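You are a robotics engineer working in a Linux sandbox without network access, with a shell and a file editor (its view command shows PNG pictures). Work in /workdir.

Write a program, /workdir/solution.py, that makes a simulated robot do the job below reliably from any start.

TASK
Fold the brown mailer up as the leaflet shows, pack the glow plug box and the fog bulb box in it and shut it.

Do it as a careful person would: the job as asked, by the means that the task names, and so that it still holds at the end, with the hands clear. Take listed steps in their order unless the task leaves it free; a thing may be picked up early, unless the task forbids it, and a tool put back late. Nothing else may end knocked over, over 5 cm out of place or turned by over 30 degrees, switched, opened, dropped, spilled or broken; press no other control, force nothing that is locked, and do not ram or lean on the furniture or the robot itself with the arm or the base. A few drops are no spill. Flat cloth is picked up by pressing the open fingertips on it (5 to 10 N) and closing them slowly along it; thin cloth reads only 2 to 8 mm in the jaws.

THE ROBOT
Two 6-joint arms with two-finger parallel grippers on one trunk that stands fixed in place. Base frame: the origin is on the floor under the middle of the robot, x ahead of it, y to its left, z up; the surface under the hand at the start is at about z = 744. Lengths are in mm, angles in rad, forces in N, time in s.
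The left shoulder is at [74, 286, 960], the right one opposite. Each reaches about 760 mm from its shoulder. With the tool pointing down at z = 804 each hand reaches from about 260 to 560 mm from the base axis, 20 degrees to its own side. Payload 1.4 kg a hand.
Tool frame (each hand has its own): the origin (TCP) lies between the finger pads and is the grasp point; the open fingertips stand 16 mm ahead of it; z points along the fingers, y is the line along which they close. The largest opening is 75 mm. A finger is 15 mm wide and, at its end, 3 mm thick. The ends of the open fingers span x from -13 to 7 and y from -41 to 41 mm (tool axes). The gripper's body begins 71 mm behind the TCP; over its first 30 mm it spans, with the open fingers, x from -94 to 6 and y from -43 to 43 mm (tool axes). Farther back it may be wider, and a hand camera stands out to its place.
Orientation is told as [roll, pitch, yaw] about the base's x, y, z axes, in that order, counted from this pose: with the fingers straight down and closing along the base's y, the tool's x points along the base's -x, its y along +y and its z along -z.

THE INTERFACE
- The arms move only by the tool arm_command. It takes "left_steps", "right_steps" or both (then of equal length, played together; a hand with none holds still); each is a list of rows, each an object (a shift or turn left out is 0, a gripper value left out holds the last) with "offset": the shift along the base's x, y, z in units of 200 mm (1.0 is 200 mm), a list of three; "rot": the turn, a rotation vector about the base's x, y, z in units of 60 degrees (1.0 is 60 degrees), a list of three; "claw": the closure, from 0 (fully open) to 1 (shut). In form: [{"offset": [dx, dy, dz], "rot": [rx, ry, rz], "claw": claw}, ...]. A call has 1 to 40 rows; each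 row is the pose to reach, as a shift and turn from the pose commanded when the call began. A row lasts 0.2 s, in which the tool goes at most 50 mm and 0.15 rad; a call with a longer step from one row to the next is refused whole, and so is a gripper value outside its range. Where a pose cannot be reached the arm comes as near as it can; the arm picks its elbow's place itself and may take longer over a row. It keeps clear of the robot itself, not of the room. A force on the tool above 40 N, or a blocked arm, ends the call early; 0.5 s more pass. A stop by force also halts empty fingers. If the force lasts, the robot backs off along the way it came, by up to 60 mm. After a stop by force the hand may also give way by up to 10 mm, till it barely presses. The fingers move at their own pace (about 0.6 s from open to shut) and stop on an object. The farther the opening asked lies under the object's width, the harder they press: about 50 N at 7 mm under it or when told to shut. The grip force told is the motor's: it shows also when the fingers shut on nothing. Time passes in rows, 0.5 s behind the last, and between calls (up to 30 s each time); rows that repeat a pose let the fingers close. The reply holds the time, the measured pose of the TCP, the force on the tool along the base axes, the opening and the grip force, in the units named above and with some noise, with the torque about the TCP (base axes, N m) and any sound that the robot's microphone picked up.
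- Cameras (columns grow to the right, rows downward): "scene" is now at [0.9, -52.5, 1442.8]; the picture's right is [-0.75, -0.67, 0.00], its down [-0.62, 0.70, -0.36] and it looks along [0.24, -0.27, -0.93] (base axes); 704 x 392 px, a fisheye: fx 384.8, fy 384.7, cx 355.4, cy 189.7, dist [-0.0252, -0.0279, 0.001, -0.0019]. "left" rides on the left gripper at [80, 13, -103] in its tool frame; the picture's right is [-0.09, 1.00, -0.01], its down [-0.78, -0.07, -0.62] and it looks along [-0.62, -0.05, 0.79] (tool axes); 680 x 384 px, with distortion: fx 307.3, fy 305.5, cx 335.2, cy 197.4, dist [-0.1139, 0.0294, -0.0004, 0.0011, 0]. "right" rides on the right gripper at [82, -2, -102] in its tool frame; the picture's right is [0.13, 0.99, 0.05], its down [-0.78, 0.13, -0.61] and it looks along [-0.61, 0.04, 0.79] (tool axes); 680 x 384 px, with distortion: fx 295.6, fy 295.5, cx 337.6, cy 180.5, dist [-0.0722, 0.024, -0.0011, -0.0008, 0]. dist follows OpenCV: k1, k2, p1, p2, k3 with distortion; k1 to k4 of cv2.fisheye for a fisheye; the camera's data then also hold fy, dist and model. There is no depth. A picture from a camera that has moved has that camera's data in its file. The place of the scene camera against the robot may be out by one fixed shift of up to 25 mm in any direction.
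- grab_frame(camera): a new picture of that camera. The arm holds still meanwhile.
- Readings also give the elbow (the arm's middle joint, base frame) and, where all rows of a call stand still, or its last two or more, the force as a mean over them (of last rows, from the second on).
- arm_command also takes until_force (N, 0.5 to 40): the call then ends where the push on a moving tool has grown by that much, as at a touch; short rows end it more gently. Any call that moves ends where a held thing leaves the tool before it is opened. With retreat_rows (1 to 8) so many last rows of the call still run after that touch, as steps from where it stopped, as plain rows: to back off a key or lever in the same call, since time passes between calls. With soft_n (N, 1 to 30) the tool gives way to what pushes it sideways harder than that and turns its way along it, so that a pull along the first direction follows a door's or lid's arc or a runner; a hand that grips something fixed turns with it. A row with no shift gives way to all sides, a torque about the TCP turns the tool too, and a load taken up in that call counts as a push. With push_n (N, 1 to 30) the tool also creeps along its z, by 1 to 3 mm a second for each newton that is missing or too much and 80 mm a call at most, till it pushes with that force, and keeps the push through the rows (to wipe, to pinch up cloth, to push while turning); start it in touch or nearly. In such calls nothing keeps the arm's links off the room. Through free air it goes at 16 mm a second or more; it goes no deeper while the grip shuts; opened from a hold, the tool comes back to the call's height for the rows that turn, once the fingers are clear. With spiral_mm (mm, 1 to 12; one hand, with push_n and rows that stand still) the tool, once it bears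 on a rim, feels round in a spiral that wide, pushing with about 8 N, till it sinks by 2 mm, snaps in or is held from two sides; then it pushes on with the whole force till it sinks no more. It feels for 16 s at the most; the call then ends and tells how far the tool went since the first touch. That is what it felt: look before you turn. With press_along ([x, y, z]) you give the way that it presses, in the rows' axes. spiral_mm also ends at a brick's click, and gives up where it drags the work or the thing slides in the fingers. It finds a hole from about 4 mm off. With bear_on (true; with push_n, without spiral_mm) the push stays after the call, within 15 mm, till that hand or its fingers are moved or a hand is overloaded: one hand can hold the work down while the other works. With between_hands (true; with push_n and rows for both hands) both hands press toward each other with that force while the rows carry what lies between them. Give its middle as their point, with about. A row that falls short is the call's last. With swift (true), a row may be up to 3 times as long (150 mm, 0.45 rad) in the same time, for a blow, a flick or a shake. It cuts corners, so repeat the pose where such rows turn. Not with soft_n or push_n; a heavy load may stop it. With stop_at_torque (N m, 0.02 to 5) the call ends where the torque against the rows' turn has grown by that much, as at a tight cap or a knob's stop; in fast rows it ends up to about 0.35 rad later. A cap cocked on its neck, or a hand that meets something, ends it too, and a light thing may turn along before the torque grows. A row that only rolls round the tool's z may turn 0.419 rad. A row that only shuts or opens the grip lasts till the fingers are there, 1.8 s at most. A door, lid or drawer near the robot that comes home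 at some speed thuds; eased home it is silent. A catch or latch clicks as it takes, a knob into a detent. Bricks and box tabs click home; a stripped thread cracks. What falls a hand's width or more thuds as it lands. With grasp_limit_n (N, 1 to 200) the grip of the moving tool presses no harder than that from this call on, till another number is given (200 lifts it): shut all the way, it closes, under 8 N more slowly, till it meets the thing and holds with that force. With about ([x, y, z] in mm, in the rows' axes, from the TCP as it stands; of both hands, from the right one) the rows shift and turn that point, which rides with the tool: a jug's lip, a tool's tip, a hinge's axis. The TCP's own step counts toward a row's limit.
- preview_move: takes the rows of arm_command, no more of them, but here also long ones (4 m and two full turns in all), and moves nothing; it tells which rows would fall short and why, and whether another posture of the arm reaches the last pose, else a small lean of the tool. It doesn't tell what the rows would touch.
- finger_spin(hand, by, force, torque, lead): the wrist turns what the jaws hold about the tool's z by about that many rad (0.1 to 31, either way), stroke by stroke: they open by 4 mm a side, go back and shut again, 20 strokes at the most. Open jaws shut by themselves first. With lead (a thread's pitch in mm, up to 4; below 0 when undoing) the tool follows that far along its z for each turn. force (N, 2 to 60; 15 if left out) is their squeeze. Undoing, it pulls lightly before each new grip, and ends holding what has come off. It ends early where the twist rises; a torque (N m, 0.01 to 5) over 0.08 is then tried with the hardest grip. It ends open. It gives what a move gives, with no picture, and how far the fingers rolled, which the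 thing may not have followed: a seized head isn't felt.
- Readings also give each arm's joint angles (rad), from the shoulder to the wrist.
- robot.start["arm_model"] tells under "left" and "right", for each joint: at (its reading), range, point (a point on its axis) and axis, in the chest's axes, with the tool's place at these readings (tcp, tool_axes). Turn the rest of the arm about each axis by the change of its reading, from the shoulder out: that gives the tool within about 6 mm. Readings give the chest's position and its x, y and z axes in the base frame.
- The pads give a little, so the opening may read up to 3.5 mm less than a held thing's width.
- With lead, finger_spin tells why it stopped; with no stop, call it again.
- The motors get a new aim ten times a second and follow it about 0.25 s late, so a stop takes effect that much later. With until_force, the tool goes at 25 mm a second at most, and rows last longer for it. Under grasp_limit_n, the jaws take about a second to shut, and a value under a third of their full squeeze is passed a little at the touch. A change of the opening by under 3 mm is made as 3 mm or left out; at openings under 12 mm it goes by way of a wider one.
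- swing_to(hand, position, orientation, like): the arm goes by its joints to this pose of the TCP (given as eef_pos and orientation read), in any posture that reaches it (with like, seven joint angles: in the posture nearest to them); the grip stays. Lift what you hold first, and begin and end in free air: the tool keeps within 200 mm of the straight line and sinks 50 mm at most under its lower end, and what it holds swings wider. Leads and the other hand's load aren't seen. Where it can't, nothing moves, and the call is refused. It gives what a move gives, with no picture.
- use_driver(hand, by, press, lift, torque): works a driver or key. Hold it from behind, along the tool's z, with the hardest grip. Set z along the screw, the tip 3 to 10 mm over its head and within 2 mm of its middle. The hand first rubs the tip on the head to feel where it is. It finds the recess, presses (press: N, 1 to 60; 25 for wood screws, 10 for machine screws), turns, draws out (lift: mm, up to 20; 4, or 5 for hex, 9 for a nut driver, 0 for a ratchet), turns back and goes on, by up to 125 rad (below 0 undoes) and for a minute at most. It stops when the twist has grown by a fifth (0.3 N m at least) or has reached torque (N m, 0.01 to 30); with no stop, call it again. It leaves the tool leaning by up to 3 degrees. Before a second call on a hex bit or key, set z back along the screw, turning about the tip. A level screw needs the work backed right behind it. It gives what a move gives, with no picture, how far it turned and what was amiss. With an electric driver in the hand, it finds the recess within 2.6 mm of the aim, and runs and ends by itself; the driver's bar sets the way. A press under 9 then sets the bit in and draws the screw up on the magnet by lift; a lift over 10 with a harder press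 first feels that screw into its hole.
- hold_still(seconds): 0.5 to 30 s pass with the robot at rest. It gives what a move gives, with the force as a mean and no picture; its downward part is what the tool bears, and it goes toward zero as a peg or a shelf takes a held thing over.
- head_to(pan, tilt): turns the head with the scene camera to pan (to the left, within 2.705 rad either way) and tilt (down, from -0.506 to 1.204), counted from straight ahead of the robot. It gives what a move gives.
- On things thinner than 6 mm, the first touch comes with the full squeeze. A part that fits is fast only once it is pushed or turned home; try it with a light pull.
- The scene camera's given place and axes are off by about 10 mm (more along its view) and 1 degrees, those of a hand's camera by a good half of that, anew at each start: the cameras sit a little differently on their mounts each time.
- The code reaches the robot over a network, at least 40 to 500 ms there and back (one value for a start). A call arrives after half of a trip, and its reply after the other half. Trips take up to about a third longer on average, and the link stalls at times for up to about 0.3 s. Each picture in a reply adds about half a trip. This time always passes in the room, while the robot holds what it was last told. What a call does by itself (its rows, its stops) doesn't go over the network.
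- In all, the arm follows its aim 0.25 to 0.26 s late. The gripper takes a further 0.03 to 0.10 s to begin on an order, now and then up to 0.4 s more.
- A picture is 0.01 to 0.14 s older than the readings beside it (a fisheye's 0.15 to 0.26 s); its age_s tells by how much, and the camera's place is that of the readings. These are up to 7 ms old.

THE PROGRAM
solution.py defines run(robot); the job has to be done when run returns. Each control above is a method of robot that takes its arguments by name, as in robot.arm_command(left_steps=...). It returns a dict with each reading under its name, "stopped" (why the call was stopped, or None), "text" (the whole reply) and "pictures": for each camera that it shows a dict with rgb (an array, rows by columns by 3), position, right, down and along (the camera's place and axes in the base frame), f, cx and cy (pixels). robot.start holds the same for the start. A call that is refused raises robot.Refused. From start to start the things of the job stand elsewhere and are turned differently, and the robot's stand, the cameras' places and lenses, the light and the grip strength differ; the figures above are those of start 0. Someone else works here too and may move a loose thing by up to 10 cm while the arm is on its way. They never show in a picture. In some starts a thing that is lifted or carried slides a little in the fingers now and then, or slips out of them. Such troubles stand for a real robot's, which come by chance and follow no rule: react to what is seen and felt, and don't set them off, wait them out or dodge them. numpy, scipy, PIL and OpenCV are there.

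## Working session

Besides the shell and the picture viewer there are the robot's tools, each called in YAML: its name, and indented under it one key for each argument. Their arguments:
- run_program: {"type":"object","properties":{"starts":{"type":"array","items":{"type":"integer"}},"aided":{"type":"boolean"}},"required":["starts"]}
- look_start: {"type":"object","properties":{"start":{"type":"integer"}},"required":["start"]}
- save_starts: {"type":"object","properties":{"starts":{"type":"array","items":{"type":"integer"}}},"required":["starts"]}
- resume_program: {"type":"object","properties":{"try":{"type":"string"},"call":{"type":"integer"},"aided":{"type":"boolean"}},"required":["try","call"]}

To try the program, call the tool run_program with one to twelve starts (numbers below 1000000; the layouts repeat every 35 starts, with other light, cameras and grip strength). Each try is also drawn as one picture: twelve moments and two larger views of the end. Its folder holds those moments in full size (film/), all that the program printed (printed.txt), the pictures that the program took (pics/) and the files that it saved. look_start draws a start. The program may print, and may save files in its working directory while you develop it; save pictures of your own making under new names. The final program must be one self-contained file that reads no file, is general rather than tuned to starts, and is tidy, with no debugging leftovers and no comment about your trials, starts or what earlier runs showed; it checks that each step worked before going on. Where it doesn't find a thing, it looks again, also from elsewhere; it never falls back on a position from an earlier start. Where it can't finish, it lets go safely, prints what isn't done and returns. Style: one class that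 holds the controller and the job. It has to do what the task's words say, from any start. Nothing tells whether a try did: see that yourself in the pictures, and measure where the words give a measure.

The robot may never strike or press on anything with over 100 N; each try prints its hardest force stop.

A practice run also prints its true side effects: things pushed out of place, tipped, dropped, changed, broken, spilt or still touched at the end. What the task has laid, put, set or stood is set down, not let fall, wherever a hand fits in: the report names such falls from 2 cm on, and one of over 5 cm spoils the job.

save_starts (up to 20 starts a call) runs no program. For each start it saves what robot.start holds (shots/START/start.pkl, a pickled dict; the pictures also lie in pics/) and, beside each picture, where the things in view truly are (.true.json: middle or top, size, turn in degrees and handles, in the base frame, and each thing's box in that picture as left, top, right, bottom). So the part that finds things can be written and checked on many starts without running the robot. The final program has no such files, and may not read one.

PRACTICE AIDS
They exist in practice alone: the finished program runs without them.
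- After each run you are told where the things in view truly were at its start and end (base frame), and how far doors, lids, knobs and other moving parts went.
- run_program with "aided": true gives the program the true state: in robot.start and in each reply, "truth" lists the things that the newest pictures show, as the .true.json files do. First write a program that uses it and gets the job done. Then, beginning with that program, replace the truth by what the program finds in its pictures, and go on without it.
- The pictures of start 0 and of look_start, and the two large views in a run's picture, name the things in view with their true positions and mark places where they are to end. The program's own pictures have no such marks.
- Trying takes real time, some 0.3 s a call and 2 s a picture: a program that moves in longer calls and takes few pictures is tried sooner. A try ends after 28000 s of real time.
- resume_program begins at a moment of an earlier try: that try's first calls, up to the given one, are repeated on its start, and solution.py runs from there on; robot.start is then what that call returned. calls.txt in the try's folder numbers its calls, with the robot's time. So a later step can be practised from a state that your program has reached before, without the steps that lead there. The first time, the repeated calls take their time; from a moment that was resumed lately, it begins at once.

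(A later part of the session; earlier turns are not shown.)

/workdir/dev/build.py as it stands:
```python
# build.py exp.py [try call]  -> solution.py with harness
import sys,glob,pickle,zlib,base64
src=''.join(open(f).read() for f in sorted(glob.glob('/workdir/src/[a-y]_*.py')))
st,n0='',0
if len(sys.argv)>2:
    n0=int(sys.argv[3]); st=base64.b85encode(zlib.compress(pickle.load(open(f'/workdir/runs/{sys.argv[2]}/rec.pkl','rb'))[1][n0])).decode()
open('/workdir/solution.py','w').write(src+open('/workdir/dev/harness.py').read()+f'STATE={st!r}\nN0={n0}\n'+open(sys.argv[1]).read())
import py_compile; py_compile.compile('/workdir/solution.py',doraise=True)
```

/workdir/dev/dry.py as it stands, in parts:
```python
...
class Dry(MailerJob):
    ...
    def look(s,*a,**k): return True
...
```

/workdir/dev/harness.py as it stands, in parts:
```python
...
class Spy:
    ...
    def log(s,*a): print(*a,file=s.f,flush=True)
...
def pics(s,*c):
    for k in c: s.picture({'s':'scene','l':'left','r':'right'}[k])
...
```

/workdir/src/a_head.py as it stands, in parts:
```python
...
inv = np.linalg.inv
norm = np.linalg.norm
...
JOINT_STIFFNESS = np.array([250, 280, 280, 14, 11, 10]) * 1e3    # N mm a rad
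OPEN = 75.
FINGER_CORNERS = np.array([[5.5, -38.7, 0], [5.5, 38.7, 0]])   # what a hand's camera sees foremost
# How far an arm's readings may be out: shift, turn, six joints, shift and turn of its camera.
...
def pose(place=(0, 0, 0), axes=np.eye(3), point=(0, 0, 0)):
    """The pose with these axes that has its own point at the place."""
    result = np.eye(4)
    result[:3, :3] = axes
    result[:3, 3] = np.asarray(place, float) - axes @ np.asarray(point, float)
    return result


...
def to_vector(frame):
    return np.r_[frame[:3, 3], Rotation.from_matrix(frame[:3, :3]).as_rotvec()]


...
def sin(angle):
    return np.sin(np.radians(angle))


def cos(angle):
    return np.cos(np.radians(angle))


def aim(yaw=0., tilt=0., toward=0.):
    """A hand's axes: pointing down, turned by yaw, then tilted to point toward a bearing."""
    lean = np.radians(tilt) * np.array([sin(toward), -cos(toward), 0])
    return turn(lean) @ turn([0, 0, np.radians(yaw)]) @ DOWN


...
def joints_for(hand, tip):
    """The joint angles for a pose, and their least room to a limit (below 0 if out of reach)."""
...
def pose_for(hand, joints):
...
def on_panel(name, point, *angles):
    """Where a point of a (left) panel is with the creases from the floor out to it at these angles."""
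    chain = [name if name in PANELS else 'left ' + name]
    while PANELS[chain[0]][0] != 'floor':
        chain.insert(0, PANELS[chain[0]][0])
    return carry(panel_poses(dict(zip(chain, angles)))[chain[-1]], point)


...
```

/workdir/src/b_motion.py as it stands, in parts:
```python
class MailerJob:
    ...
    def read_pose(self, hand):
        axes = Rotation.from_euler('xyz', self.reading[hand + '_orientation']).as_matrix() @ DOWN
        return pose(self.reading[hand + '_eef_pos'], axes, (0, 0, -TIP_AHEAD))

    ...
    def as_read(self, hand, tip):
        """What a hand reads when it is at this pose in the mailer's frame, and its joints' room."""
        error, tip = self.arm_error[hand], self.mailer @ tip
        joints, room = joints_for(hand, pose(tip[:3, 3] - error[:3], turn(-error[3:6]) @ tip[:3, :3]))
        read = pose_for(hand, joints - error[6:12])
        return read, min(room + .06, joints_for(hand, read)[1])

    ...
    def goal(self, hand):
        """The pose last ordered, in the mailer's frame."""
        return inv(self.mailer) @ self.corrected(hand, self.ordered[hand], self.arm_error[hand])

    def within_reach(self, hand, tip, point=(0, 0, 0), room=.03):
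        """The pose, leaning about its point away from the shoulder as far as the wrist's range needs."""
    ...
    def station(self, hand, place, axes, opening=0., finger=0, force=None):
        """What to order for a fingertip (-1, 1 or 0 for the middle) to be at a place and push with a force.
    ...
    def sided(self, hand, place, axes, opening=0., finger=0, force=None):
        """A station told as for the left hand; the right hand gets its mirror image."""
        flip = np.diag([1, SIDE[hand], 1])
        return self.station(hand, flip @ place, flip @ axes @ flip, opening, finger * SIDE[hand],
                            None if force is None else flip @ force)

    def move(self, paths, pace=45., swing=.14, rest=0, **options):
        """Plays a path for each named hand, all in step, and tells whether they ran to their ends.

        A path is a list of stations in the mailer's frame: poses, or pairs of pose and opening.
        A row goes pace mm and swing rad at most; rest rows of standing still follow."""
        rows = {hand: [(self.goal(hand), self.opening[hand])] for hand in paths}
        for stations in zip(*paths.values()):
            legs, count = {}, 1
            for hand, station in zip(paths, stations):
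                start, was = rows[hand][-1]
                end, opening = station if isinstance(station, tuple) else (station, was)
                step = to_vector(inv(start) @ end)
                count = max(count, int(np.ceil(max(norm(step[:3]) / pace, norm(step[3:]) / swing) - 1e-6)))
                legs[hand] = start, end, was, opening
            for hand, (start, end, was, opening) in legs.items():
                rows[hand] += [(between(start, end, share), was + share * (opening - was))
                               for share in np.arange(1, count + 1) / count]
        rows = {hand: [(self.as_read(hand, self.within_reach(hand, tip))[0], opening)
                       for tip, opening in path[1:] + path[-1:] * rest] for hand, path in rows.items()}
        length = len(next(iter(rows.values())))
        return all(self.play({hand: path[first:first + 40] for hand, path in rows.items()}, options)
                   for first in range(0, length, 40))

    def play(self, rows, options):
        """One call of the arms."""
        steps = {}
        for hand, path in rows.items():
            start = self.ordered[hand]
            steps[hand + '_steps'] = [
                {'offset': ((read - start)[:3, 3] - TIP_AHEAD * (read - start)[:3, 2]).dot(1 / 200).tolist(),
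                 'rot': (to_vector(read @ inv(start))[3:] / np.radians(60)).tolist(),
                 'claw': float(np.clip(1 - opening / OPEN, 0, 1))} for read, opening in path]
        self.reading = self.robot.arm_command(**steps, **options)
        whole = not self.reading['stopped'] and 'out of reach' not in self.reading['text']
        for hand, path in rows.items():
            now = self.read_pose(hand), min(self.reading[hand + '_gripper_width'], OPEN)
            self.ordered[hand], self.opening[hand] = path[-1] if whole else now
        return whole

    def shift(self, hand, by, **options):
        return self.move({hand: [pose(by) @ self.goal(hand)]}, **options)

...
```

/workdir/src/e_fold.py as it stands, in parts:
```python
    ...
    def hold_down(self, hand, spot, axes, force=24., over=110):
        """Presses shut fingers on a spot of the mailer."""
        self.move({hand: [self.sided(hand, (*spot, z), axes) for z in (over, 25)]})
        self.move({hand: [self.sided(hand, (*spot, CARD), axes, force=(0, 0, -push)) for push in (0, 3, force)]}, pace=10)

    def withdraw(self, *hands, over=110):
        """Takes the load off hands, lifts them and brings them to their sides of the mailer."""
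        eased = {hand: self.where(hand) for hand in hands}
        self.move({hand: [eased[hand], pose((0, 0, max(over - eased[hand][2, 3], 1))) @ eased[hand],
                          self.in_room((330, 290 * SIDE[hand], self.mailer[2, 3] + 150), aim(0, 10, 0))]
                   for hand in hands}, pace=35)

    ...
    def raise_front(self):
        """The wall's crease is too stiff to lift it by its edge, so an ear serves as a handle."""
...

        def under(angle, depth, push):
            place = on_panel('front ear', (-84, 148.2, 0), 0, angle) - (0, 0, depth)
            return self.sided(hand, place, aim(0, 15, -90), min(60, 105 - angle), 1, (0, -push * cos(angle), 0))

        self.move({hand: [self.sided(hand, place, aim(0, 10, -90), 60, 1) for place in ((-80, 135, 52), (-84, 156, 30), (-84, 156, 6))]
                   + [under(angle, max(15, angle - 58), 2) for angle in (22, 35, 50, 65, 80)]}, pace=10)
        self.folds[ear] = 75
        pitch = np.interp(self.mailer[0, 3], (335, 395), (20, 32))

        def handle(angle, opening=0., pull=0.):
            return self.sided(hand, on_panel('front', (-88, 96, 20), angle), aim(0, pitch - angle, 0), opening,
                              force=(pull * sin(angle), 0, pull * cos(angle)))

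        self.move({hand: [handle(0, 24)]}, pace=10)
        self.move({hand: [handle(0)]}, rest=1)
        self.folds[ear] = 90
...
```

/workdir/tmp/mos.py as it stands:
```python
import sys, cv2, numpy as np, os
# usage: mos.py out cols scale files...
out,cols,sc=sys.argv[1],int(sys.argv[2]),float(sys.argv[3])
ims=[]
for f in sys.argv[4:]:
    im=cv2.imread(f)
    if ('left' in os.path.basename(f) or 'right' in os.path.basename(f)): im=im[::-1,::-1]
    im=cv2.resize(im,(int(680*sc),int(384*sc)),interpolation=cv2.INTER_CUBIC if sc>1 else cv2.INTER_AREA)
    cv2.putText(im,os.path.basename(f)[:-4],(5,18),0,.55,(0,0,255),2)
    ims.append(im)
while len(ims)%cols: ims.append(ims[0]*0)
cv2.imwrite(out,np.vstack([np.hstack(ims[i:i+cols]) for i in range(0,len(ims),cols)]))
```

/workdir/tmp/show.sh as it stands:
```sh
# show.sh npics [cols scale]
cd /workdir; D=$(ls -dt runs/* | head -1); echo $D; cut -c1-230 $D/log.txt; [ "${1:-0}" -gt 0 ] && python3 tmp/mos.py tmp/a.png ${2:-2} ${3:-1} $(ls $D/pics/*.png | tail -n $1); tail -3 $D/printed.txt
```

```bash
cd /workdir && cat > tmp/e.py <<'E'
class Dev(MailerJob):
    def main(s):
        h='right'; pitch=np.interp(s.mailer[0,3],(335,395),(20,32))
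        def handle(a,o=0.): return s.sided(h,on_panel('front',(-88,96,20),a)+(0,0,max(0,-53*sin(a))),aim(0,pitch-a,0),o)
        s.withdraw('left')
        for a in (15,5,-5,-12):
            s.move({h:[handle(a)]},pace=8)
        s.pics('s')
        def FORK(b,l,y=83,dz=0,F=0,t=62):
            R=aim(0,t,-90); p=on_panel('flap',(236,y,0),b,l)+[0,0,dz]+20*R[:,2]
            return s.station('left',p,R,75,1,force=F*np.array([-sin(b),0,cos(b)]))
        s.move({'left':[FORK(5,0,135,50),FORK(5,0,125),FORK(5,0)]},pace=25); s.pics('l')
        s.move({'left':[FORK(10,0)]},pace=10)
        s.move({h:[handle(10),handle(26)]},pace=8)
        s.move({h:[handle(26,24)]},rest=1); s.shift(h,(0,0,55))
        s.hold_down('right',(-15,48),aim(5,28,-75),20); s.pics('s')
        for b in (30,50,70):
            s.move({'left':[FORK(t,min(13,t-10),F=1.5) for t in np.linspace(b-20,b,5)[1:]]},pace=14)
        s.pics('s')
        s.move({'left':[FORK(t,l) for t,l in ((60,7),(50,3),(40,0),(32,0))]},pace=10)
E
python3 dev/build.py tmp/e.py 038_start10 91
```

```text
(no output)
```

resume_program:
  try: "038_start10"
  call: 91
  aided: true

```text
start 10: the program ran to its end; ended at 187 s after 20 calls; force stops 0; side effects: pk mailer is still touched; picture: runs/040_start10/film.png
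truly, at the start (base frame, mm): brown mailer middle [429.0, -73.0, 749.0], turned -90.0 degrees; glow plug box middle [341.0, -331.0, 760.0], turned 115.0 degrees; brown mailer inside top [433.0, -73.0, 751.0], turned -90.0 degrees; fog bulb box middle [407.0, 386.0, 761.0], turned -118.0 degrees; brown mailer right front ear middle [348.0, -193.0, 749.0], turned to -0.0 degrees (shut 90.0, open 0.0); brown mailer left front ear middle [347.0, 46.0, 749.0], turned to -0.0 degrees (shut 90.0, open 0.0); brown mailer right outer wall middle [430.0, -198.0, 749.0], turned to -0.0 degrees (shut 90.0, open 0.0); brown mailer right wall top middle [430.0, -228.0, 749.0], turned to 0.0 degrees (shut 90.0, open 0.0); brown mailer right inner wall middle [430.0, -258.0, 749.0], turned to 0.0 degrees (shut 90.0, open 0.0); brown mailer left inner wall middle [429.0, 111.0, 749.0], turned to 0.0 degrees (shut 90.0, open 0.0); brown mailer left wall top middle [429.0, 81.0, 749.0], turned to 0.0 degrees (shut 90.0, open 0.0); brown mailer left outer wall middle [429.0, 52.0, 749.0], turned to -0.0 degrees (shut 90.0, open 0.0); brown mailer front wall middle [347.0, -74.0, 749.0], turned to 0.0 degrees (shut 90.0, open 0.0); brown mailer right back ear middle [511.0, -193.0, 749.0], turned to 0.0 degrees (shut 90.0, open 0.0); brown mailer left back ear middle [511.0, 46.0, 749.0], turned to 0.0 degrees (shut 90.0, open 0.0); brown mailer back wall middle [512.0, -73.0, 749.0], turned to -0.0 degrees (shut 90.0, open 0.0)
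truly, at the end (base frame, mm): brown mailer middle [385.0, 2.0, 749.0], turned -72.0 degrees; glow plug box middle [341.0, -331.0, 760.0], turned 115.0 degrees; brown mailer inside top [389.0, 3.0, 751.0], turned -72.0 degrees; fog bulb box middle [407.0, 386.0, 761.0], turned -118.0 degrees; brown mailer right outer wall middle [424.0, -117.0, 750.0], turned to 0.8 degrees (shut 90.0, open 0.0); brown mailer right front ear middle [348.0, -126.0, 775.0], turned to 53.2 degrees (shut 90.0, open 0.0); brown mailer front wall middle [307.0, -24.0, 757.0], turned to 16.4 degrees (shut 90.0, open 0.0); brown mailer left lid wing middle [502.0, 152.0, 790.0], turned to 1.0 degrees (shut 90.0, open 0.0); brown mailer right wall top middle [434.0, -145.0, 750.0], turned to 0.1 degrees (shut 90.0, open 0.0); brown mailer back wall middle [462.0, 27.0, 759.0], turned to 21.7 degrees (shut 90.0, open 0.0); brown mailer right back ear middle [499.0, -87.0, 759.0], turned to 0.1 degrees (shut 90.0, open 0.0); brown mailer right inner wall middle [443.0, -173.0, 750.0], turned to -0.0 degrees (shut 90.0, open 0.0); brown mailer tuck flap middle [603.0, 74.0, 817.0], turned to 1.1 degrees (shut 90.0, open 0.0); brown mailer lid middle [534.0, 51.0, 789.0], turned to -0.6 degrees (shut 90.0, open 0.0); brown mailer left back ear middle [423.0, 141.0, 759.0], turned to 0.0 degrees (shut 90.0, open 0.0); brown mailer left outer wall middle [346.0, 120.0, 749.0], turned to 0.1 degrees (shut 90.0, open 0.0)
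truly, parts that move: brown mailer right front ear turns from 90 (shut) to 0 (open) degrees: -0 at the start, -0 to 94 on the way, 53.2 at the end; brown mailer left front ear turns from 90 (shut) to 0 (open) degrees: -0 at the start, -0 to -0 on the way, -0 at the end; brown mailer right outer wall turns from 90 (shut) to 0 (open) degrees: -0 at the start, -0 to 3.3 on the way, 0.8 at the end; brown mailer right wall top turns from 90 (shut) to 0 (open) degrees: 0 at the start, 0 to 0.1 on the way, 0.1 at the end; brown mailer right inner wall turns from 90 (shut) to 0 (open) degrees: 0 at the start, 0 to 0 on the way, -0 at the end; brown mailer left inner wall turns from 90 (shut) to 0 (open) degrees: 0 at the start, 0 to 0 on the way, 0 at the end; brown mailer left wall top turns from 90 (shut) to 0 (open) degrees: 0 at the start, 0 to 0.4 on the way, 0.4 at the end; brown mailer left outer wall turns from 90 (shut) to 0 (open) degrees: -0 at the start, -0.3 to 0.1 on the way, 0.1 at the end
```

```bash
cd /workdir && sh tmp/show.sh 4 2 0.8
```

```text
runs/040_start10
92 l(111 268 150) e(0.5 -4.3 -1.6) F(-1 -1 -1) w0 M(-6 1 2|1/0) F=28 rfe=90
93 r(-84 -96 29) e(-6.1 -0.5 0.9) F(-1 0 7) w2 M(-10 -0 2|1/0) F=16 rfe=90
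94 r(-88 -96 25) e(-6.1 -0.5 -1.0) F(0 0 4) w2 M(-10 -0 5|1/2) F=8 rfe=90
95 r(-91 -96 25) e(-10.9 -0.3 -4.0) F(-1 -2 7) w2 M(-16 -0 15|-0/11) F=8 rfe=90
96 r(-92 -96 28) e(-9.9 -0.2 -5.0) F(-0 0 0) w2 M(-16 -0 29|-0/18) F=8 rfe=90
98 l(234 48 42) e(-4.6 2.1 1.6) F(-4 1 2) w75 M(-9 -4 35|-1/22) F=11 rfe=89
100 l(232 48 58) e(-0.4 0.1 -1.8) F(1 0 -1) w75 M(-8 -4 39|-1/24) F=12 rfe=90
101 r(-78 -96 32) e(20.4 -0.5 0.4) F(-0 -0 5) w2 M(21 -3 25|-1/18) B=8 F=38 L=6 rfe=94 row=3
102 r(-78 -96 32) e(1.4 -0.6 0.0) F(-3 -1 0) w24 M(8 2 27|-7/22) B=2 F=17 L=2 rfe=65
103 r(-78 -96 87) e(4.1 -0.5 -3.3) F(-1 0 -1) w24 M(1 -2 22|-9/19) B=2 F=17 L=2 rfe=53
104 r(-16 -48 27) e(-5.9 -0.8 1.9) F(-1 0 0) w0 M(1 -3 22|-9/19) B=2 F=17 L=2 rfe=53
105 r(-22 -75 -20) e(6.8 24.6 22.0) F(-0 -0 22) w0 M(6 -4 2|-10/0) B=25 F=16 L=11 rfe=53
107 l(191 47 143) e(3.7 0.8 -3.0) F(3 2 -1) w75 M(9 -7 2|-13/0) B=52 F=16 L=11 rfe=53 T=2
108 l(143 47 183) e(5.5 0.1 -3.3) F(2 2 -2) w75 M(9 -7 2|-13/0) B=65 F=16 llw=5 L=9 rfe=53
109 l(84 48 205) e(-2.7 0.9 -1.4) F(2 -0 0) w75 M(9 -7 2|-13/0) B=22 F=16 rfe=53
111 l(208 48 122) e(-1.2 1.0 -0.8) F(-3 -0 2) w75 M(9 -7 2|-13/0) B=22 F=16 rfe=53
t= 187.2
```

View /workdir/tmp/a.png

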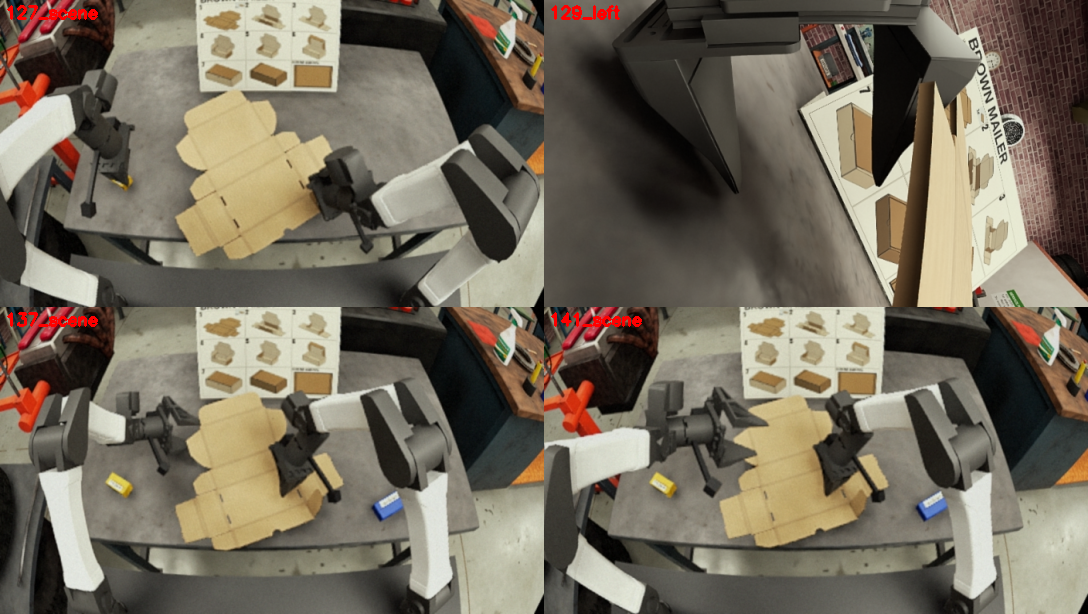

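```bash
cd /workdir && cp src/e_fold.py tmp/e_fold_old.py
python3 - <<'E'
s=open('src/e_fold.py').read()
i=s.index("        pitch = np.interp(self.mailer[0, 3], (335, 395), (20, 32))")
s=s[:i]+'''        for start, end in ((0, 55), (26, 88)):
            self.grip_pitch = start + 38

            self.move({hand: [self.by_ear(start, 24)]}, pace=10, rest=1)
            self.move({hand: [self.by_ear(start)]}, rest=1)
            self.folds[ear] = 90
            self.move({hand: [self.by_ear(angle, pull=2) for angle in np.linspace(start, end, 9)]}, pace=8)
            self.folds['front'] = end
            self.move({hand: [self.by_ear(angle) for angle in np.linspace(end, .55 * end, 5)]}, pace=8)
            self.folds['front'] = .55 * end
            if start == 0:
                self.move({hand: [(self.goal(hand), 16)]}, rest=1)

    def by_ear(self, angle, opening=0., pull=0.):
        """The right hand's station at the front ear, with the front wall at an angle to the table."""
        return self.sided('right', on_panel('front', (-88, 96, 20), angle), aim(0, self.grip_pitch - angle, 0), opening,
                          force=(pull * sin(angle), 0, pull * cos(angle)))

    def under_flap(self, angle, bend=0., push=0., off=(0, 0, 0)):
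        """The left hand's station with its lower finger under the side of the tuck flap."""
        axes = aim(0, 62, -90)
        place = on_panel('flap', (236, 83, -8 * sin(angle + bend)), angle, bend) + 20 * axes[:, 2] + off
        return self.sided('left', place, axes, OPEN, 1, push * np.array([-sin(angle), 0, cos(angle)]))

    def raise_back(self):
        """Rocks the blank up by its ear to get a finger under the tuck flap, then lifts lid and back wall."""
        self.withdraw('left')
        self.move({'left': [self.under_flap(5.5, off=(0, 32, z)) for z in (70, 0)]}, pace=30)
        self.move({'right': [self.by_ear(angle) for angle in (40, 32, 24)]}, pace=8, rest=1)
        self.move({'left': [self.under_flap(5.5)]}, pace=15)
        self.move({'right': [self.by_ear(angle) for angle in (34, 44)]}, pace=8)
        self.move({'right': [self.by_ear(44, 24)]}, rest=1)
        self.shift('right', (-10, 0, 55))
        self.folds['right front ear'] = 51
        self.hold_down('right', (-15, 48), aim(5, 28, -75), 20)
        self.move({'left': [self.under_flap(angle, min(11, angle - 5), 1.5) for angle in range(10, 71, 5)]}, pace=16)
        self.folds['back'] = 70
        self.move({'left': [self.under_flap(*both) for both in ((60, 7), (50, 3), (40, 0), (30, 0))]
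                   + [self.under_flap(30, off=(0, 60, 0))]}, pace=12)
        self.folds['back'] = 36
        self.withdraw('left', over=150)
        self.withdraw('right')
'''
open('src/e_fold.py','w').write(s)
E
python3 dev/dry.py 335,395 32 "{}" "s.raise_front(); s.raise_back()"
```

```text
X 335.0
 0 hold_down l.cam~beam 12@10/11
 1 hold_down l.cam~beam 12@4/5
 2 lift_edge l.cam~beam 12@0/10
 3 lift_edge l.cam~beam 12@0/4
 4 lift_edge l.cam~beam 12@0/2
 5 lift_edge l.cam~beam 12@0/12
 6 raise_front l.cam~beam 12@0/17
 7 raise_front l.cam~beam 12@0/7
 8 raise_front l.cam~beam 12@0/2
 9 raise_front l.cam~beam 12@0/9
 10 raise_front l.cam~beam 12@0/5
 11 raise_front l.cam~beam 12@0/2
 12 raise_front l.cam~beam 12@0/5
 13 raise_front l.cam~beam 12@0/2
 14 raise_front l.cam~beam 12@0/9
 15 raise_front l.cam~beam 12@0/9
 16 withdraw l.cam~beam 12@0/12
X 395.0
```

```bash
cd /workdir && cat > tmp/e.py <<'E'
class Dev(MailerJob):
    def main(s):
        s.look(); s.raise_front(); s.raise_back(); s.look()
E
python3 dev/build.py tmp/e.py 038_start10 80
```

```text
(no output)
```

resume_program:
  try: "038_start10"
  call: 80
  aided: true

```text
start 10: the program ran to its end; ended at 198 s after 31 calls; force stops 0; side effects: none; picture: runs/041_start10/film.png
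truly, at the start (base frame, mm): brown mailer middle [429.0, -73.0, 749.0], turned -90.0 degrees; glow plug box middle [341.0, -331.0, 760.0], turned 115.0 degrees; brown mailer inside top [433.0, -73.0, 751.0], turned -90.0 degrees; fog bulb box middle [407.0, 386.0, 761.0], turned -118.0 degrees; brown mailer right front ear middle [348.0, -193.0, 749.0], turned to -0.0 degrees (shut 90.0, open 0.0); brown mailer left front ear middle [347.0, 46.0, 749.0], turned to -0.0 degrees (shut 90.0, open 0.0); brown mailer right outer wall middle [430.0, -198.0, 749.0], turned to -0.0 degrees (shut 90.0, open 0.0); brown mailer right wall top middle [430.0, -228.0, 749.0], turned to 0.0 degrees (shut 90.0, open 0.0); brown mailer right inner wall middle [430.0, -258.0, 749.0], turned to 0.0 degrees (shut 90.0, open 0.0); brown mailer left inner wall middle [429.0, 111.0, 749.0], turned to 0.0 degrees (shut 90.0, open 0.0); brown mailer left wall top middle [429.0, 81.0, 749.0], turned to 0.0 degrees (shut 90.0, open 0.0); brown mailer left outer wall middle [429.0, 52.0, 749.0], turned to -0.0 degrees (shut 90.0, open 0.0); brown mailer front wall middle [347.0, -74.0, 749.0], turned to 0.0 degrees (shut 90.0, open 0.0); brown mailer right back ear middle [511.0, -193.0, 749.0], turned to 0.0 degrees (shut 90.0, open 0.0); brown mailer left back ear middle [511.0, 46.0, 749.0], turned to 0.0 degrees (shut 90.0, open 0.0); brown mailer back wall middle [512.0, -73.0, 749.0], turned to -0.0 degrees (shut 90.0, open 0.0)
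truly, at the end (base frame, mm): brown mailer middle [373.0, 7.0, 749.0], turned -53.0 degrees; glow plug box middle [341.0, -331.0, 760.0], turned 115.0 degrees; brown mailer inside top [376.0, 9.0, 751.0], turned -53.0 degrees; fog bulb box middle [407.0, 386.0, 761.0], turned -118.0 degrees; brown mailer left back ear middle [367.0, 151.0, 749.0], turned to 0.1 degrees (shut 90.0, open 0.0); brown mailer left inner wall middle [263.0, 154.0, 750.0], turned to 0.0 degrees (shut 90.0, open 0.0); brown mailer right front ear middle [380.0, -126.0, 776.0], turned to 49.2 degrees (shut 90.0, open 0.0); brown mailer left lid wing middle [442.0, 191.0, 749.0], turned to 0.0 degrees (shut 90.0, open 0.0); brown mailer left wall top middle [280.0, 131.0, 749.0], turned to 0.4 degrees (shut 90.0, open 0.0); brown mailer left outer wall middle [298.0, 107.0, 749.0], turned to 0.1 degrees (shut 90.0, open 0.0); brown mailer right inner wall middle [483.0, -141.0, 749.0], turned to -0.0 degrees (shut 90.0, open 0.0); brown mailer right wall top middle [466.0, -117.0, 749.0], turned to 0.1 degrees (shut 90.0, open 0.0); brown mailer right outer wall middle [448.0, -93.0, 749.0], turned to 0.0 degrees (shut 90.0, open 0.0); brown mailer left front ear middle [237.0, 55.0, 758.0], turned to 0.0 degrees (shut 90.0, open 0.0); brown mailer front wall middle [308.0, -42.0, 758.0], turned to 20.1 degrees (shut 90.0, open 0.0); brown mailer lid middle [505.0, 105.0, 749.0], turned to -0.0 degrees (shut 90.0, open 0.0)
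truly, parts that move: brown mailer right front ear turns from 90 (shut) to 0 (open) degrees: -0 at the start, -0 to 90.3 on the way, 49.2 at the end; brown mailer left front ear turns from 90 (shut) to 0 (open) degrees: -0 at the start, -0 to -0 on the way, 0 at the end; brown mailer right outer wall turns from 90 (shut) to 0 (open) degrees: -0 at the start, -0 to -0 on the way, 0 at the end; brown mailer right wall top turns from 90 (shut) to 0 (open) degrees: 0 at the start, 0 to 0.1 on the way, 0.1 at the end; brown mailer right inner wall turns from 90 (shut) to 0 (open) degrees: 0 at the start, 0 to 0 on the way, -0 at the end; brown mailer left inner wall turns from 90 (shut) to 0 (open) degrees: 0 at the start, 0 to 0 on the way, 0 at the end; brown mailer left wall top turns from 90 (shut) to 0 (open) degrees: 0 at the start, 0 to 0.4 on the way, 0.4 at the end; brown mailer left outer wall turns from 90 (shut) to 0 (open) degrees: -0 at the start, -0 to 0.1 on the way, 0.1 at the end
```

```bash
cd /workdir && sh tmp/show.sh 1 1 1 | tail -n +7
```

```text
87 r(-80 -84 49) e(-1.3 -10.9 -2.0) F(2 -4 2) w60 M(-9 1 2|-0/0) rfe=54
88 r(-86 -92 36) e(0.6 -4.1 -0.4) F(1 -0 1) w25 M(-9 1 2|-0/0) rfe=70
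89 r(-89 -96 24) e(-16.8 -1.2 -8.9) F(-2 -2 -0) w25 M(-9 1 2|-0/0) F=3 rfe=65
90 r(-89 -96 24) e(-14.4 -1.3 -7.7) F(-1 -1 -0) w2 M(-6 1 2|1/0) rfe=90
91 r(-56 -96 40) e(-5.9 -3.5 9.3) F(-1 -1 11) w2 M(1 4 2|6/0) F=51 rfe=87
92 r(-76 -96 34) e(-4.0 -4.5 1.7) F(2 -1 6) w2 M(1 4 2|6/0) F=26 rfe=89
93 r(-76 -96 34) e(-4.7 -3.7 0.8) F(1 -1 1) w16 M(1 4 2|6/0) F=23 rfe=79
94 r(-78 -96 36) e(-5.1 -0.9 -3.5) F(1 0 -0) w24 M(1 4 2|6/0) F=20 rfe=49
95 r(-78 -96 36) e(-2.7 -2.1 -2.4) F(1 0 -0) w0 M(1 4 2|6/0) F=20 rfe=49
96 r(-32 -96 34) e(4.4 -1.8 -1.1) F(-4 -2 0) w0 M(1 4 2|6/0) F=20 rfe=49
97 r(-65 -96 39) e(-8.6 -1.3 -1.7) F(2 1 -1) w0 M(1 4 2|6/0) F=20 rfe=49
98 l(111 268 150) e(0.5 -3.2 -1.9) F(0 -0 -1) w0 M(1 4 2|6/0) F=20 rfe=49
99 l(234 80 43) e(-2.6 2.2 -1.9) F(-2 -0 1) w75 M(1 4 2|6/0) F=20 rfe=49
100 r(-79 -96 35) e(-4.5 -0.9 -3.3) F(2 2 -1) w0 M(1 4 2|6/0) F=20 rfe=49
101 l(234 48 43) e(-3.9 1.2 1.4) F(-3 -0 1) w75 M(1 4 2|6/0) F=20 rfe=49
102 r(-68 -96 39) e(9.2 -0.4 2.2) F(-1 -1 1) w0 M(1 4 2|6/0) F=20 rfe=49
103 r(-68 -96 39) e(1.6 -0.4 0.7) F(-1 -0 0) w24 M(1 4 2|6/0) F=20 rfe=49
104 r(-78 -96 94) e(6.2 -0.3 -1.8) F(-0 -1 -1) w24 M(1 4 2|6/0) F=20 rfe=49
105 r(-16 -48 27) e(-7.1 -0.9 2.8) F(0 -0 1) w0 M(1 4 2|6/0) F=20 rfe=49
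106 r(-22 -75 -20) e(2.5 23.2 21.6) F(2 0 24) w0 M(1 4 2|6/0) F=20 rfe=49
107 l(97 48 203) e(-2.3 0.7 -2.1) F(2 1 -1) w75 M(1 4 2|6/0) F=20 rfe=49
108 l(213 108 113) e(2.6 -0.8 -1.9) F(3 -0 -1) w75 M(1 4 2|6/0) F=20 rfe=49
109 l(111 268 150) e(-0.8 -5.9 0.3) F(2 -1 -0) w75 M(1 4 2|6/0) F=20 rfe=49
110 r(-190 -228 150) e(0.9 2.8 -0.9) F(2 0 0) w0 M(1 4 2|6/0) F=20 rfe=49
t= 197.8
```

```bash
cd /workdir && python3 - <<'E'
s=open('src/b_motion.py').read()
old=s[s.index("        rows = {hand: [(self.as_read(hand, self.within_reach(hand, tip))[0], opening)"):s.index("        length = len(next(iter(rows.values())))")]
s=s.replace(old,"        rows = {hand: self.with_lead(hand, path + path[-1:] * (rest + 1)) for hand, path in rows.items()}\n")
s=s.replace('''    def play(self, rows, options):''','''    def with_lead(self, hand, path):
        """The poses to order for a path. The wrist's joints are slower than the arm's, so they are sent ahead."""
        joints = np.array([joints_for(hand, self.as_read(hand, self.within_reach(hand, tip))[0])[0] for tip, _ in path])
        joints[0] = joints_for(hand, self.ordered[hand])[0]
        for share in (1, .7, .4, .2, 0):
            reads = [pose_for(hand, row) for row in joints + share * JOINT_LAG * np.gradient(joints, axis=0)][1:]
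            steps = np.array([to_vector(inv(a) @ b) for a, b in zip([self.ordered[hand]] + reads, reads)])
            if norm(steps[:, :3], axis=1).max() < 47 and norm(steps[:, 3:], axis=1).max() < .148:
                break
        return [(read, opening) for read, (_, opening) in zip(reads, path[1:])]

    def play(self, rows, options):''')
s=s.replace("def move(self, paths, pace=45., swing=.14, rest=0, **options):","def move(self, paths, pace=40., rest=0, **options):")
s=s.replace("A row goes pace mm and swing rad at most; rest rows of standing still follow.\"\"\"\n","A row goes pace mm at most and turns in proportion; rest rows of standing still follow.\"\"\"\n        swing = .035 + pace / 450\n")
open('src/b_motion.py','w').write(s)
s=open('src/a_head.py').read()
s=s.replace("OPEN = 75.\n","JOINT_LAG = np.array([0, 0, 0, 1., 1., 1.])                      # rows\nOPEN = 75.\n",1)
open('src/a_head.py','w').write(s)
E
cat > tmp/e.py <<'E'
SHOW=[]
class Dev(MailerJob):
    def main(s):
        h='right'; P=(-80,-96,60)
        def err(): return 1e3*(joints_for(h,s.read_pose(h))[0]-joints_for(h,s.ordered[h])[0])
        s.move({h:[pose(P,aim(0,0,0))]},rest=3)
        for lag in (0,.7,1.2,1.7):
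            JOINT_LAG[3:]=lag
            for R in (aim(-25,38,0),aim(0,0,0),aim(0,35,80),aim(0,0,0)):
                q=joints_for(h,s.ordered[h])[0]; s.move({h:[pose(P,R)]},pace=10); a=err(); s.move({h:[pose(P,R)]},rest=3)
                log('R',lag,np.degrees(joints_for(h,s.ordered[h])[0]-q).round(),a.round(),err().round())
E
python3 dev/build.py tmp/e.py 038_start10 80
```

```text
(no output)
```

resume_program:
  try: "038_start10"
  call: 80

```text
start 10: the program ran to its end; ended at 215 s after 33 calls; force stops 0; side effects: none; picture: runs/042_start10/film.png
truly, at the start (base frame, mm): brown mailer middle [429.0, -73.0, 749.0], turned -90.0 degrees; glow plug box middle [341.0, -331.0, 760.0], turned 115.0 degrees; brown mailer inside top [433.0, -73.0, 751.0], turned -90.0 degrees; fog bulb box middle [407.0, 386.0, 761.0], turned -118.0 degrees; brown mailer right front ear middle [348.0, -193.0, 749.0], turned to -0.0 degrees (shut 90.0, open 0.0); brown mailer left front ear middle [347.0, 46.0, 749.0], turned to -0.0 degrees (shut 90.0, open 0.0); brown mailer right outer wall middle [430.0, -198.0, 749.0], turned to -0.0 degrees (shut 90.0, open 0.0); brown mailer right wall top middle [430.0, -228.0, 749.0], turned to 0.0 degrees (shut 90.0, open 0.0); brown mailer right inner wall middle [430.0, -258.0, 749.0], turned to 0.0 degrees (shut 90.0, open 0.0); brown mailer left inner wall middle [429.0, 111.0, 749.0], turned to 0.0 degrees (shut 90.0, open 0.0); brown mailer left wall top middle [429.0, 81.0, 749.0], turned to 0.0 degrees (shut 90.0, open 0.0); brown mailer left outer wall middle [429.0, 52.0, 749.0], turned to -0.0 degrees (shut 90.0, open 0.0); brown mailer front wall middle [347.0, -74.0, 749.0], turned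 to 0.0 degrees (shut 90.0, open 0.0); brown mailer right back ear middle [511.0, -193.0, 749.0], turned to 0.0 degrees (shut 90.0, open 0.0); brown mailer left back ear middle [511.0, 46.0, 749.0], turned to 0.0 degrees (shut 90.0, open 0.0); brown mailer back wall middle [512.0, -73.0, 749.0], turned to -0.0 degrees (shut 90.0, open 0.0)
truly, at the end (base frame, mm): brown mailer middle [366.0, 0.0, 749.0], turned -59.0 degrees; glow plug box middle [341.0, -331.0, 760.0], turned 115.0 degrees; brown mailer inside top [370.0, 2.0, 751.0], turned -59.0 degrees; fog bulb box middle [407.0, 386.0, 761.0], turned -118.0 degrees; brown mailer right front ear middle [359.0, -145.0, 749.0], turned to 0.0 degrees (shut 90.0, open 0.0); brown mailer right outer wall middle [431.0, -107.0, 749.0], turned to -0.0 degrees (shut 90.0, open 0.0); brown mailer right wall top middle [447.0, -132.0, 749.0], turned to 0.1 degrees (shut 90.0, open 0.0); brown mailer front wall middle [295.0, -43.0, 749.0], turned to 0.0 degrees (shut 90.0, open 0.0); brown mailer right inner wall middle [462.0, -157.0, 749.0], turned to -0.0 degrees (shut 90.0, open 0.0); brown mailer right back ear middle [498.0, -60.0, 749.0], turned to 0.1 degrees (shut 90.0, open 0.0); brown mailer back wall middle [437.0, 43.0, 749.0], turned to -0.0 degrees (shut 90.0, open 0.0); brown mailer left inner wall middle [271.0, 157.0, 750.0], turned to 0.0 degrees (shut 90.0, open 0.0); brown mailer left back ear middle [374.0, 145.0, 749.0], turned to 0.0 degrees (shut 90.0, open 0.0); brown mailer left wall top middle [286.0, 132.0, 749.0], turned to 0.4 degrees (shut 90.0, open 0.0); brown mailer left front ear middle [234.0, 60.0, 749.0], turned to 0.0 degrees (shut 90.0, open 0.0); brown mailer left lid wing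 middle [453.0, 177.0, 749.0], turned to 0.0 degrees (shut 90.0, open 0.0)
truly, parts that move: brown mailer right front ear turns from 90 (shut) to 0 (open) degrees: -0 at the start, -0 to -0 on the way, 0 at the end; brown mailer left front ear turns from 90 (shut) to 0 (open) degrees: -0 at the start, -0 to -0 on the way, 0 at the end; brown mailer right outer wall turns from 90 (shut) to 0 (open) degrees: -0 at the start, -0 to -0 on the way, -0 at the end; brown mailer right wall top turns from 90 (shut) to 0 (open) degrees: 0 at the start, 0 to 0.1 on the way, 0.1 at the end; brown mailer right inner wall turns from 90 (shut) to 0 (open) degrees: 0 at the start, 0 to 0 on the way, -0 at the end; brown mailer left inner wall turns from 90 (shut) to 0 (open) degrees: 0 at the start, 0 to 0 on the way, 0 at the end; brown mailer left wall top turns from 90 (shut) to 0 (open) degrees: 0 at the start, 0 to 0.4 on the way, 0.4 at the end; brown mailer left outer wall turns from 90 (shut) to 0 (open) degrees: -0 at the start, -0 to -0 on the way, 0 at the end
```

```bash
cd /workdir && sh tmp/show.sh 0 | grep -v '^[0-9]'
```

```text
runs/042_start10
R 0 [ -6. -26.  48. -59.   6. -21.] [ 0.  4.  0. 14. -3.  9.] [ 1.  4.  0. 10. -6.  6.]
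R 0 [  6.  26. -48.  59.  -6.  21.] [  0.  -3.   1.  -7.   6. -12.] [ -0.  -4.   1.  -4.   6. -10.]
R 0 [-15.   5.  -2.   3.  34.  17.] [  1.  -9.   6. -15. -18. -12.] [  1.  -8.   4. -13. -16. -10.]
R 0 [ 15.  -5.   2.  -3. -34. -17.] [-1. -4.  5. -8. 10. 12.] [-2. -5.  6. -9.  9. 12.]
R 0.7 [ -6. -26.  48. -59.   6. -21.] [ 3.  3.  2.  7. -8.  5.] [  3.   3.   1.   7. -10.   3.]
R 0.7 [  6.  26. -48.  59.  -6.  21.] [ 0. -2.  2. -5.  5. -7.] [-1. -2.  2. -5.  5. -6.]
R 0.7 [-15.   5.  -2.   3.  34.  17.] [  1.  -4.   1.  -5. -12.  -5.] [  2.  -4.   2.  -6. -11.  -5.]
R 0.7 [ 15.  -5.   2.  -3. -34. -17.] [-1. -4.  3. -7.  5.  7.] [-1. -4.  3. -7.  5.  7.]
R 1.2 [ -6. -26.  48. -59.   6. -21.] [ 2.  2.  1. -7. -6. -2.] [ 1.  2.  2. -8. -6. -2.]
R 1.2 [  6.  26. -48.  59.  -6.  21.] [ 1. -5.  6. -4.  5. -4.] [ 1. -5.  5. -4.  5. -4.]
R 1.2 [-15.   5.  -2.   3.  34.  17.] [ 0. -5.  5. -3.  4. -1.] [-0. -4.  5. -3.  4. -1.]
R 1.2 [ 15.  -5.   2.  -3. -34. -17.] [-1. -1.  4. -6. -6.  1.] [-1. -1.  3. -5. -6.  1.]
R 1.7 [ -6. -26.  48. -59.   6. -21.] [ 1.  3.  0. -7. -4.  4.] [ 1.  3.  1. -7. -3.  5.]
R 1.7 [  6.  26. -48.  59.  -6.  21.] [ 1. -0.  0. -5.  3. -7.] [ 1. -0. -1. -4.  3. -7.]
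R 1.7 [-15.   5.  -2.   3.  34.  17.] [ 1. -4.  2. -4.  1. -1.] [ 0. -4.  3. -5.  1. -2.]
R 1.7 [ 15.  -5.   2.  -3. -34. -17.] [ 1. -1. -1. -4. -7.  3.] [ 1. -1. -0. -4. -7.  3.]
t= 214.7
```

```bash
cd /workdir && sed -i 's/^JOINT_LAG = .*/JOINT_LAG = np.array([0, 0, 0, .85, .85, .85])                   # rows/' src/a_head.py && sed -i 's/(-88, 96, 20)/(-80, 96, 17)/' src/e_fold.py && cat > tmp/e.py <<'E'
class Dev(MailerJob):
    def main(s):
        s.look(); s.raise_front(); s.raise_back(); s.look()
E
python3 dev/build.py tmp/e.py 038_start10 80
```

```text
(no output)
```

resume_program:
  try: "038_start10"
  call: 80
  aided: true

```text
start 10: the program ran to its end; ended at 220 s after 31 calls; force stops 0; side effects: none; picture: runs/043_start10/film.png
truly, at the start (base frame, mm): brown mailer middle [429.0, -73.0, 749.0], turned -90.0 degrees; glow plug box middle [341.0, -331.0, 760.0], turned 115.0 degrees; brown mailer inside top [433.0, -73.0, 751.0], turned -90.0 degrees; fog bulb box middle [407.0, 386.0, 761.0], turned -118.0 degrees; brown mailer right front ear middle [348.0, -193.0, 749.0], turned to -0.0 degrees (shut 90.0, open 0.0); brown mailer left front ear middle [347.0, 46.0, 749.0], turned to -0.0 degrees (shut 90.0, open 0.0); brown mailer right outer wall middle [430.0, -198.0, 749.0], turned to -0.0 degrees (shut 90.0, open 0.0); brown mailer right wall top middle [430.0, -228.0, 749.0], turned to 0.0 degrees (shut 90.0, open 0.0); brown mailer right inner wall middle [430.0, -258.0, 749.0], turned to 0.0 degrees (shut 90.0, open 0.0); brown mailer left inner wall middle [429.0, 111.0, 749.0], turned to 0.0 degrees (shut 90.0, open 0.0); brown mailer left wall top middle [429.0, 81.0, 749.0], turned to 0.0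 degrees (shut 90.0, open 0.0); brown mailer left outer wall middle [429.0, 52.0, 749.0], turned to -0.0 degrees (shut 90.0, open 0.0); brown mailer front wall middle [347.0, -74.0, 749.0], turned to 0.0 degrees (shut 90.0, open 0.0); brown mailer right back ear middle [511.0, -193.0, 749.0], turned to 0.0 degrees (shut 90.0, open 0.0); brown mailer left back ear middle [511.0, 46.0, 749.0], turned to 0.0 degrees (shut 90.0, open 0.0); brown mailer back wall middle [512.0, -73.0, 749.0], turned to -0.0 degrees (shut 90.0, open 0.0)
truly, at the end (base frame, mm): brown mailer middle [357.0, 3.0, 749.0], turned -63.0 degrees; glow plug box middle [341.0, -331.0, 760.0], turned 115.0 degrees; brown mailer inside top [360.0, 4.0, 751.0], turned -63.0 degrees; fog bulb box middle [407.0, 386.0, 761.0], turned -118.0 degrees; brown mailer left lid wing middle [443.0, 166.0, 804.0], turned to 0.3 degrees (shut 90.0, open 0.0); brown mailer left inner wall middle [273.0, 166.0, 750.0], turned to 0.0 degrees (shut 90.0, open 0.0); brown mailer left back ear middle [372.0, 145.0, 761.0], turned to 0.3 degrees (shut 90.0, open 0.0); brown mailer right front ear middle [350.0, -124.0, 780.0], turned to 52.5 degrees (shut 90.0, open 0.0); brown mailer left wall top middle [286.0, 140.0, 750.0], turned to 0.4 degrees (shut 90.0, open 0.0); brown mailer left outer wall middle [300.0, 114.0, 749.0], turned to 0.3 degrees (shut 90.0, open 0.0); brown mailer right inner wall middle [441.0, -161.0, 750.0], turned to -0.0 degrees (shut 90.0, open 0.0); brown mailer right wall top middle [427.0, -135.0, 749.0], turned to 0.1 degrees (shut 90.0, open 0.0); brown mailer right outer wall middle [414.0, -109.0, 749.0], turned to 0.1 degrees (shut 90.0, open 0.0); brown mailer left front ear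 middle [235.0, 74.0, 765.0], turned to 0.0 degrees (shut 90.0, open 0.0); brown mailer lid middle [490.0, 71.0, 803.0], turned to 4.1 degrees (shut 90.0, open 0.0); brown mailer front wall middle [288.0, -33.0, 766.0], turned to 39.0 degrees (shut 90.0, open 0.0)
truly, parts that move: brown mailer right front ear turns from 90 (shut) to 0 (open) degrees: -0 at the start, -0 to 90.7 on the way, 52.5 at the end; brown mailer left front ear turns from 90 (shut) to 0 (open) degrees: -0 at the start, -0 to -0 on the way, 0 at the end; brown mailer right outer wall turns from 90 (shut) to 0 (open) degrees: -0 at the start, -0 to 0.1 on the way, 0.1 at the end; brown mailer right wall top turns from 90 (shut) to 0 (open) degrees: 0 at the start, 0 to 0.1 on the way, 0.1 at the end; brown mailer right inner wall turns from 90 (shut) to 0 (open) degrees: 0 at the start, 0 to 0 on the way, -0 at the end; brown mailer left inner wall turns from 90 (shut) to 0 (open) degrees: 0 at the start, 0 to 0 on the way, 0 at the end; brown mailer left wall top turns from 90 (shut) to 0 (open) degrees: 0 at the start, 0 to 0.4 on the way, 0.4 at the end; brown mailer left outer wall turns from 90 (shut) to 0 (open) degrees: -0 at the start, -0 to 0.3 on the way, 0.3 at the end
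```

```bash
cd /workdir && sh tmp/show.sh 1 1 1 | tail -n +7
```

```text
87 r(-80 -84 49) e(0.0 -10.2 -1.4) F(3 -1 2) w60 M(-9 1 2|-0/0) rfe=55
88 r(-86 -92 36) e(-0.0 -2.0 -1.1) F(2 0 -0) w25 M(-9 1 2|-0/0) rfe=72
89 r(-81 -96 21) e(1.7 -1.9 0.5) F(2 -0 -1) w25 M(-9 1 2|-0/0) rfe=73
90 r(-81 -96 21) e(2.1 0.5 0.6) F(2 -0 1) w2 M(-9 1 2|-0/0) rfe=90
91 r(-53 -96 32) e(-4.3 -0.0 1.1) F(1 1 0) w2 M(-9 0 2|-0/0) F=55 rfe=90
92 r(-70 -96 28) e(1.7 0.6 2.0) F(0 1 7) w2 M(-9 0 2|-0/0) F=31 rfe=90
93 r(-70 -96 28) e(0.1 -0.3 1.1) F(-0 -0 0) w16 M(-9 0 2|-0/0) F=27 rfe=82
94 r(-72 -96 30) e(0.4 -1.3 -0.9) F(1 0 -2) w25 M(-9 0 2|-0/0) F=23 rfe=76
95 r(-72 -96 30) e(0.6 -0.5 -0.3) F(2 2 0) w2 M(-9 0 2|-0/0) F=23 rfe=90
96 r(-35 -96 25) e(-8.6 -0.0 3.5) F(-7 -6 -1) w2 M(-9 1 2|-0/0) F=78 rfe=90
97 r(-62 -96 31) e(2.6 -0.2 0.5) F(2 1 3) w2 M(-9 1 2|-0/0) F=44 rfe=90
98 l(111 268 150) e(-0.2 -1.7 -0.9) F(1 -0 -1) w0 M(-9 1 2|-0/0) F=44 rfe=90
99 l(234 80 43) e(0.2 1.3 -0.2) F(-0 0 1) w75 M(-9 1 2|-0/0) F=44 rfe=90
100 r(-73 -96 29) e(0.1 0.8 -0.4) F(1 -0 0) w2 M(-10 1 5|-0/3) F=24 rfe=90
101 l(234 48 43) e(-0.0 0.4 0.8) F(-2 0 1) w75 M(-9 -2 6|-0/3) F=24 rfe=90
102 r(-64 -96 31) e(-2.1 -1.0 0.5) F(-2 -1 0) w2 M(-11 -2 4|-0/2) F=43 rfe=91
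103 r(-64 -96 31) e(-2.3 -1.4 0.3) F(-2 -1 -0) w24 M(-13 0 4|-1/2) F=42 rfe=77
104 r(-74 -96 86) e(-0.5 -0.7 -0.8) F(1 0 -1) w24 M(-16 9 4|-3/2) F=39 rfe=52
105 r(-16 -48 27) e(-1.0 -1.5 0.7) F(0 -1 -0) w0 M(-16 9 4|-3/2) F=39 rfe=52
106 r(-22 -75 -20) e(4.1 23.7 21.6) F(2 1 22) w0 M(-16 9 2|-3/0) B=4 F=39 L=3 rfe=52
107 l(97 48 203) e(7.4 3.5 -7.9) F(2 6 -1) w75 M(-14 8 2|-4/0) B=64 F=39 L=18 rfe=52 rlw=-5
108 l(213 108 113) e(1.2 -0.3 -3.3) F(2 0 -2) w75 M(-14 8 2|-4/0) B=28 F=39 L=4 rfe=52
109 l(111 268 150) e(-0.5 -2.2 -0.6) F(2 -0 -0) w75 M(-14 8 2|-4/0) B=28 F=39 L=4 rfe=52
110 r(-190 -228 150) e(1.2 -0.2 -0.6) F(1 -0 -0) w0 M(-15 8 2|-4/0) F=39 L=4 rfe=52
t= 219.7
```

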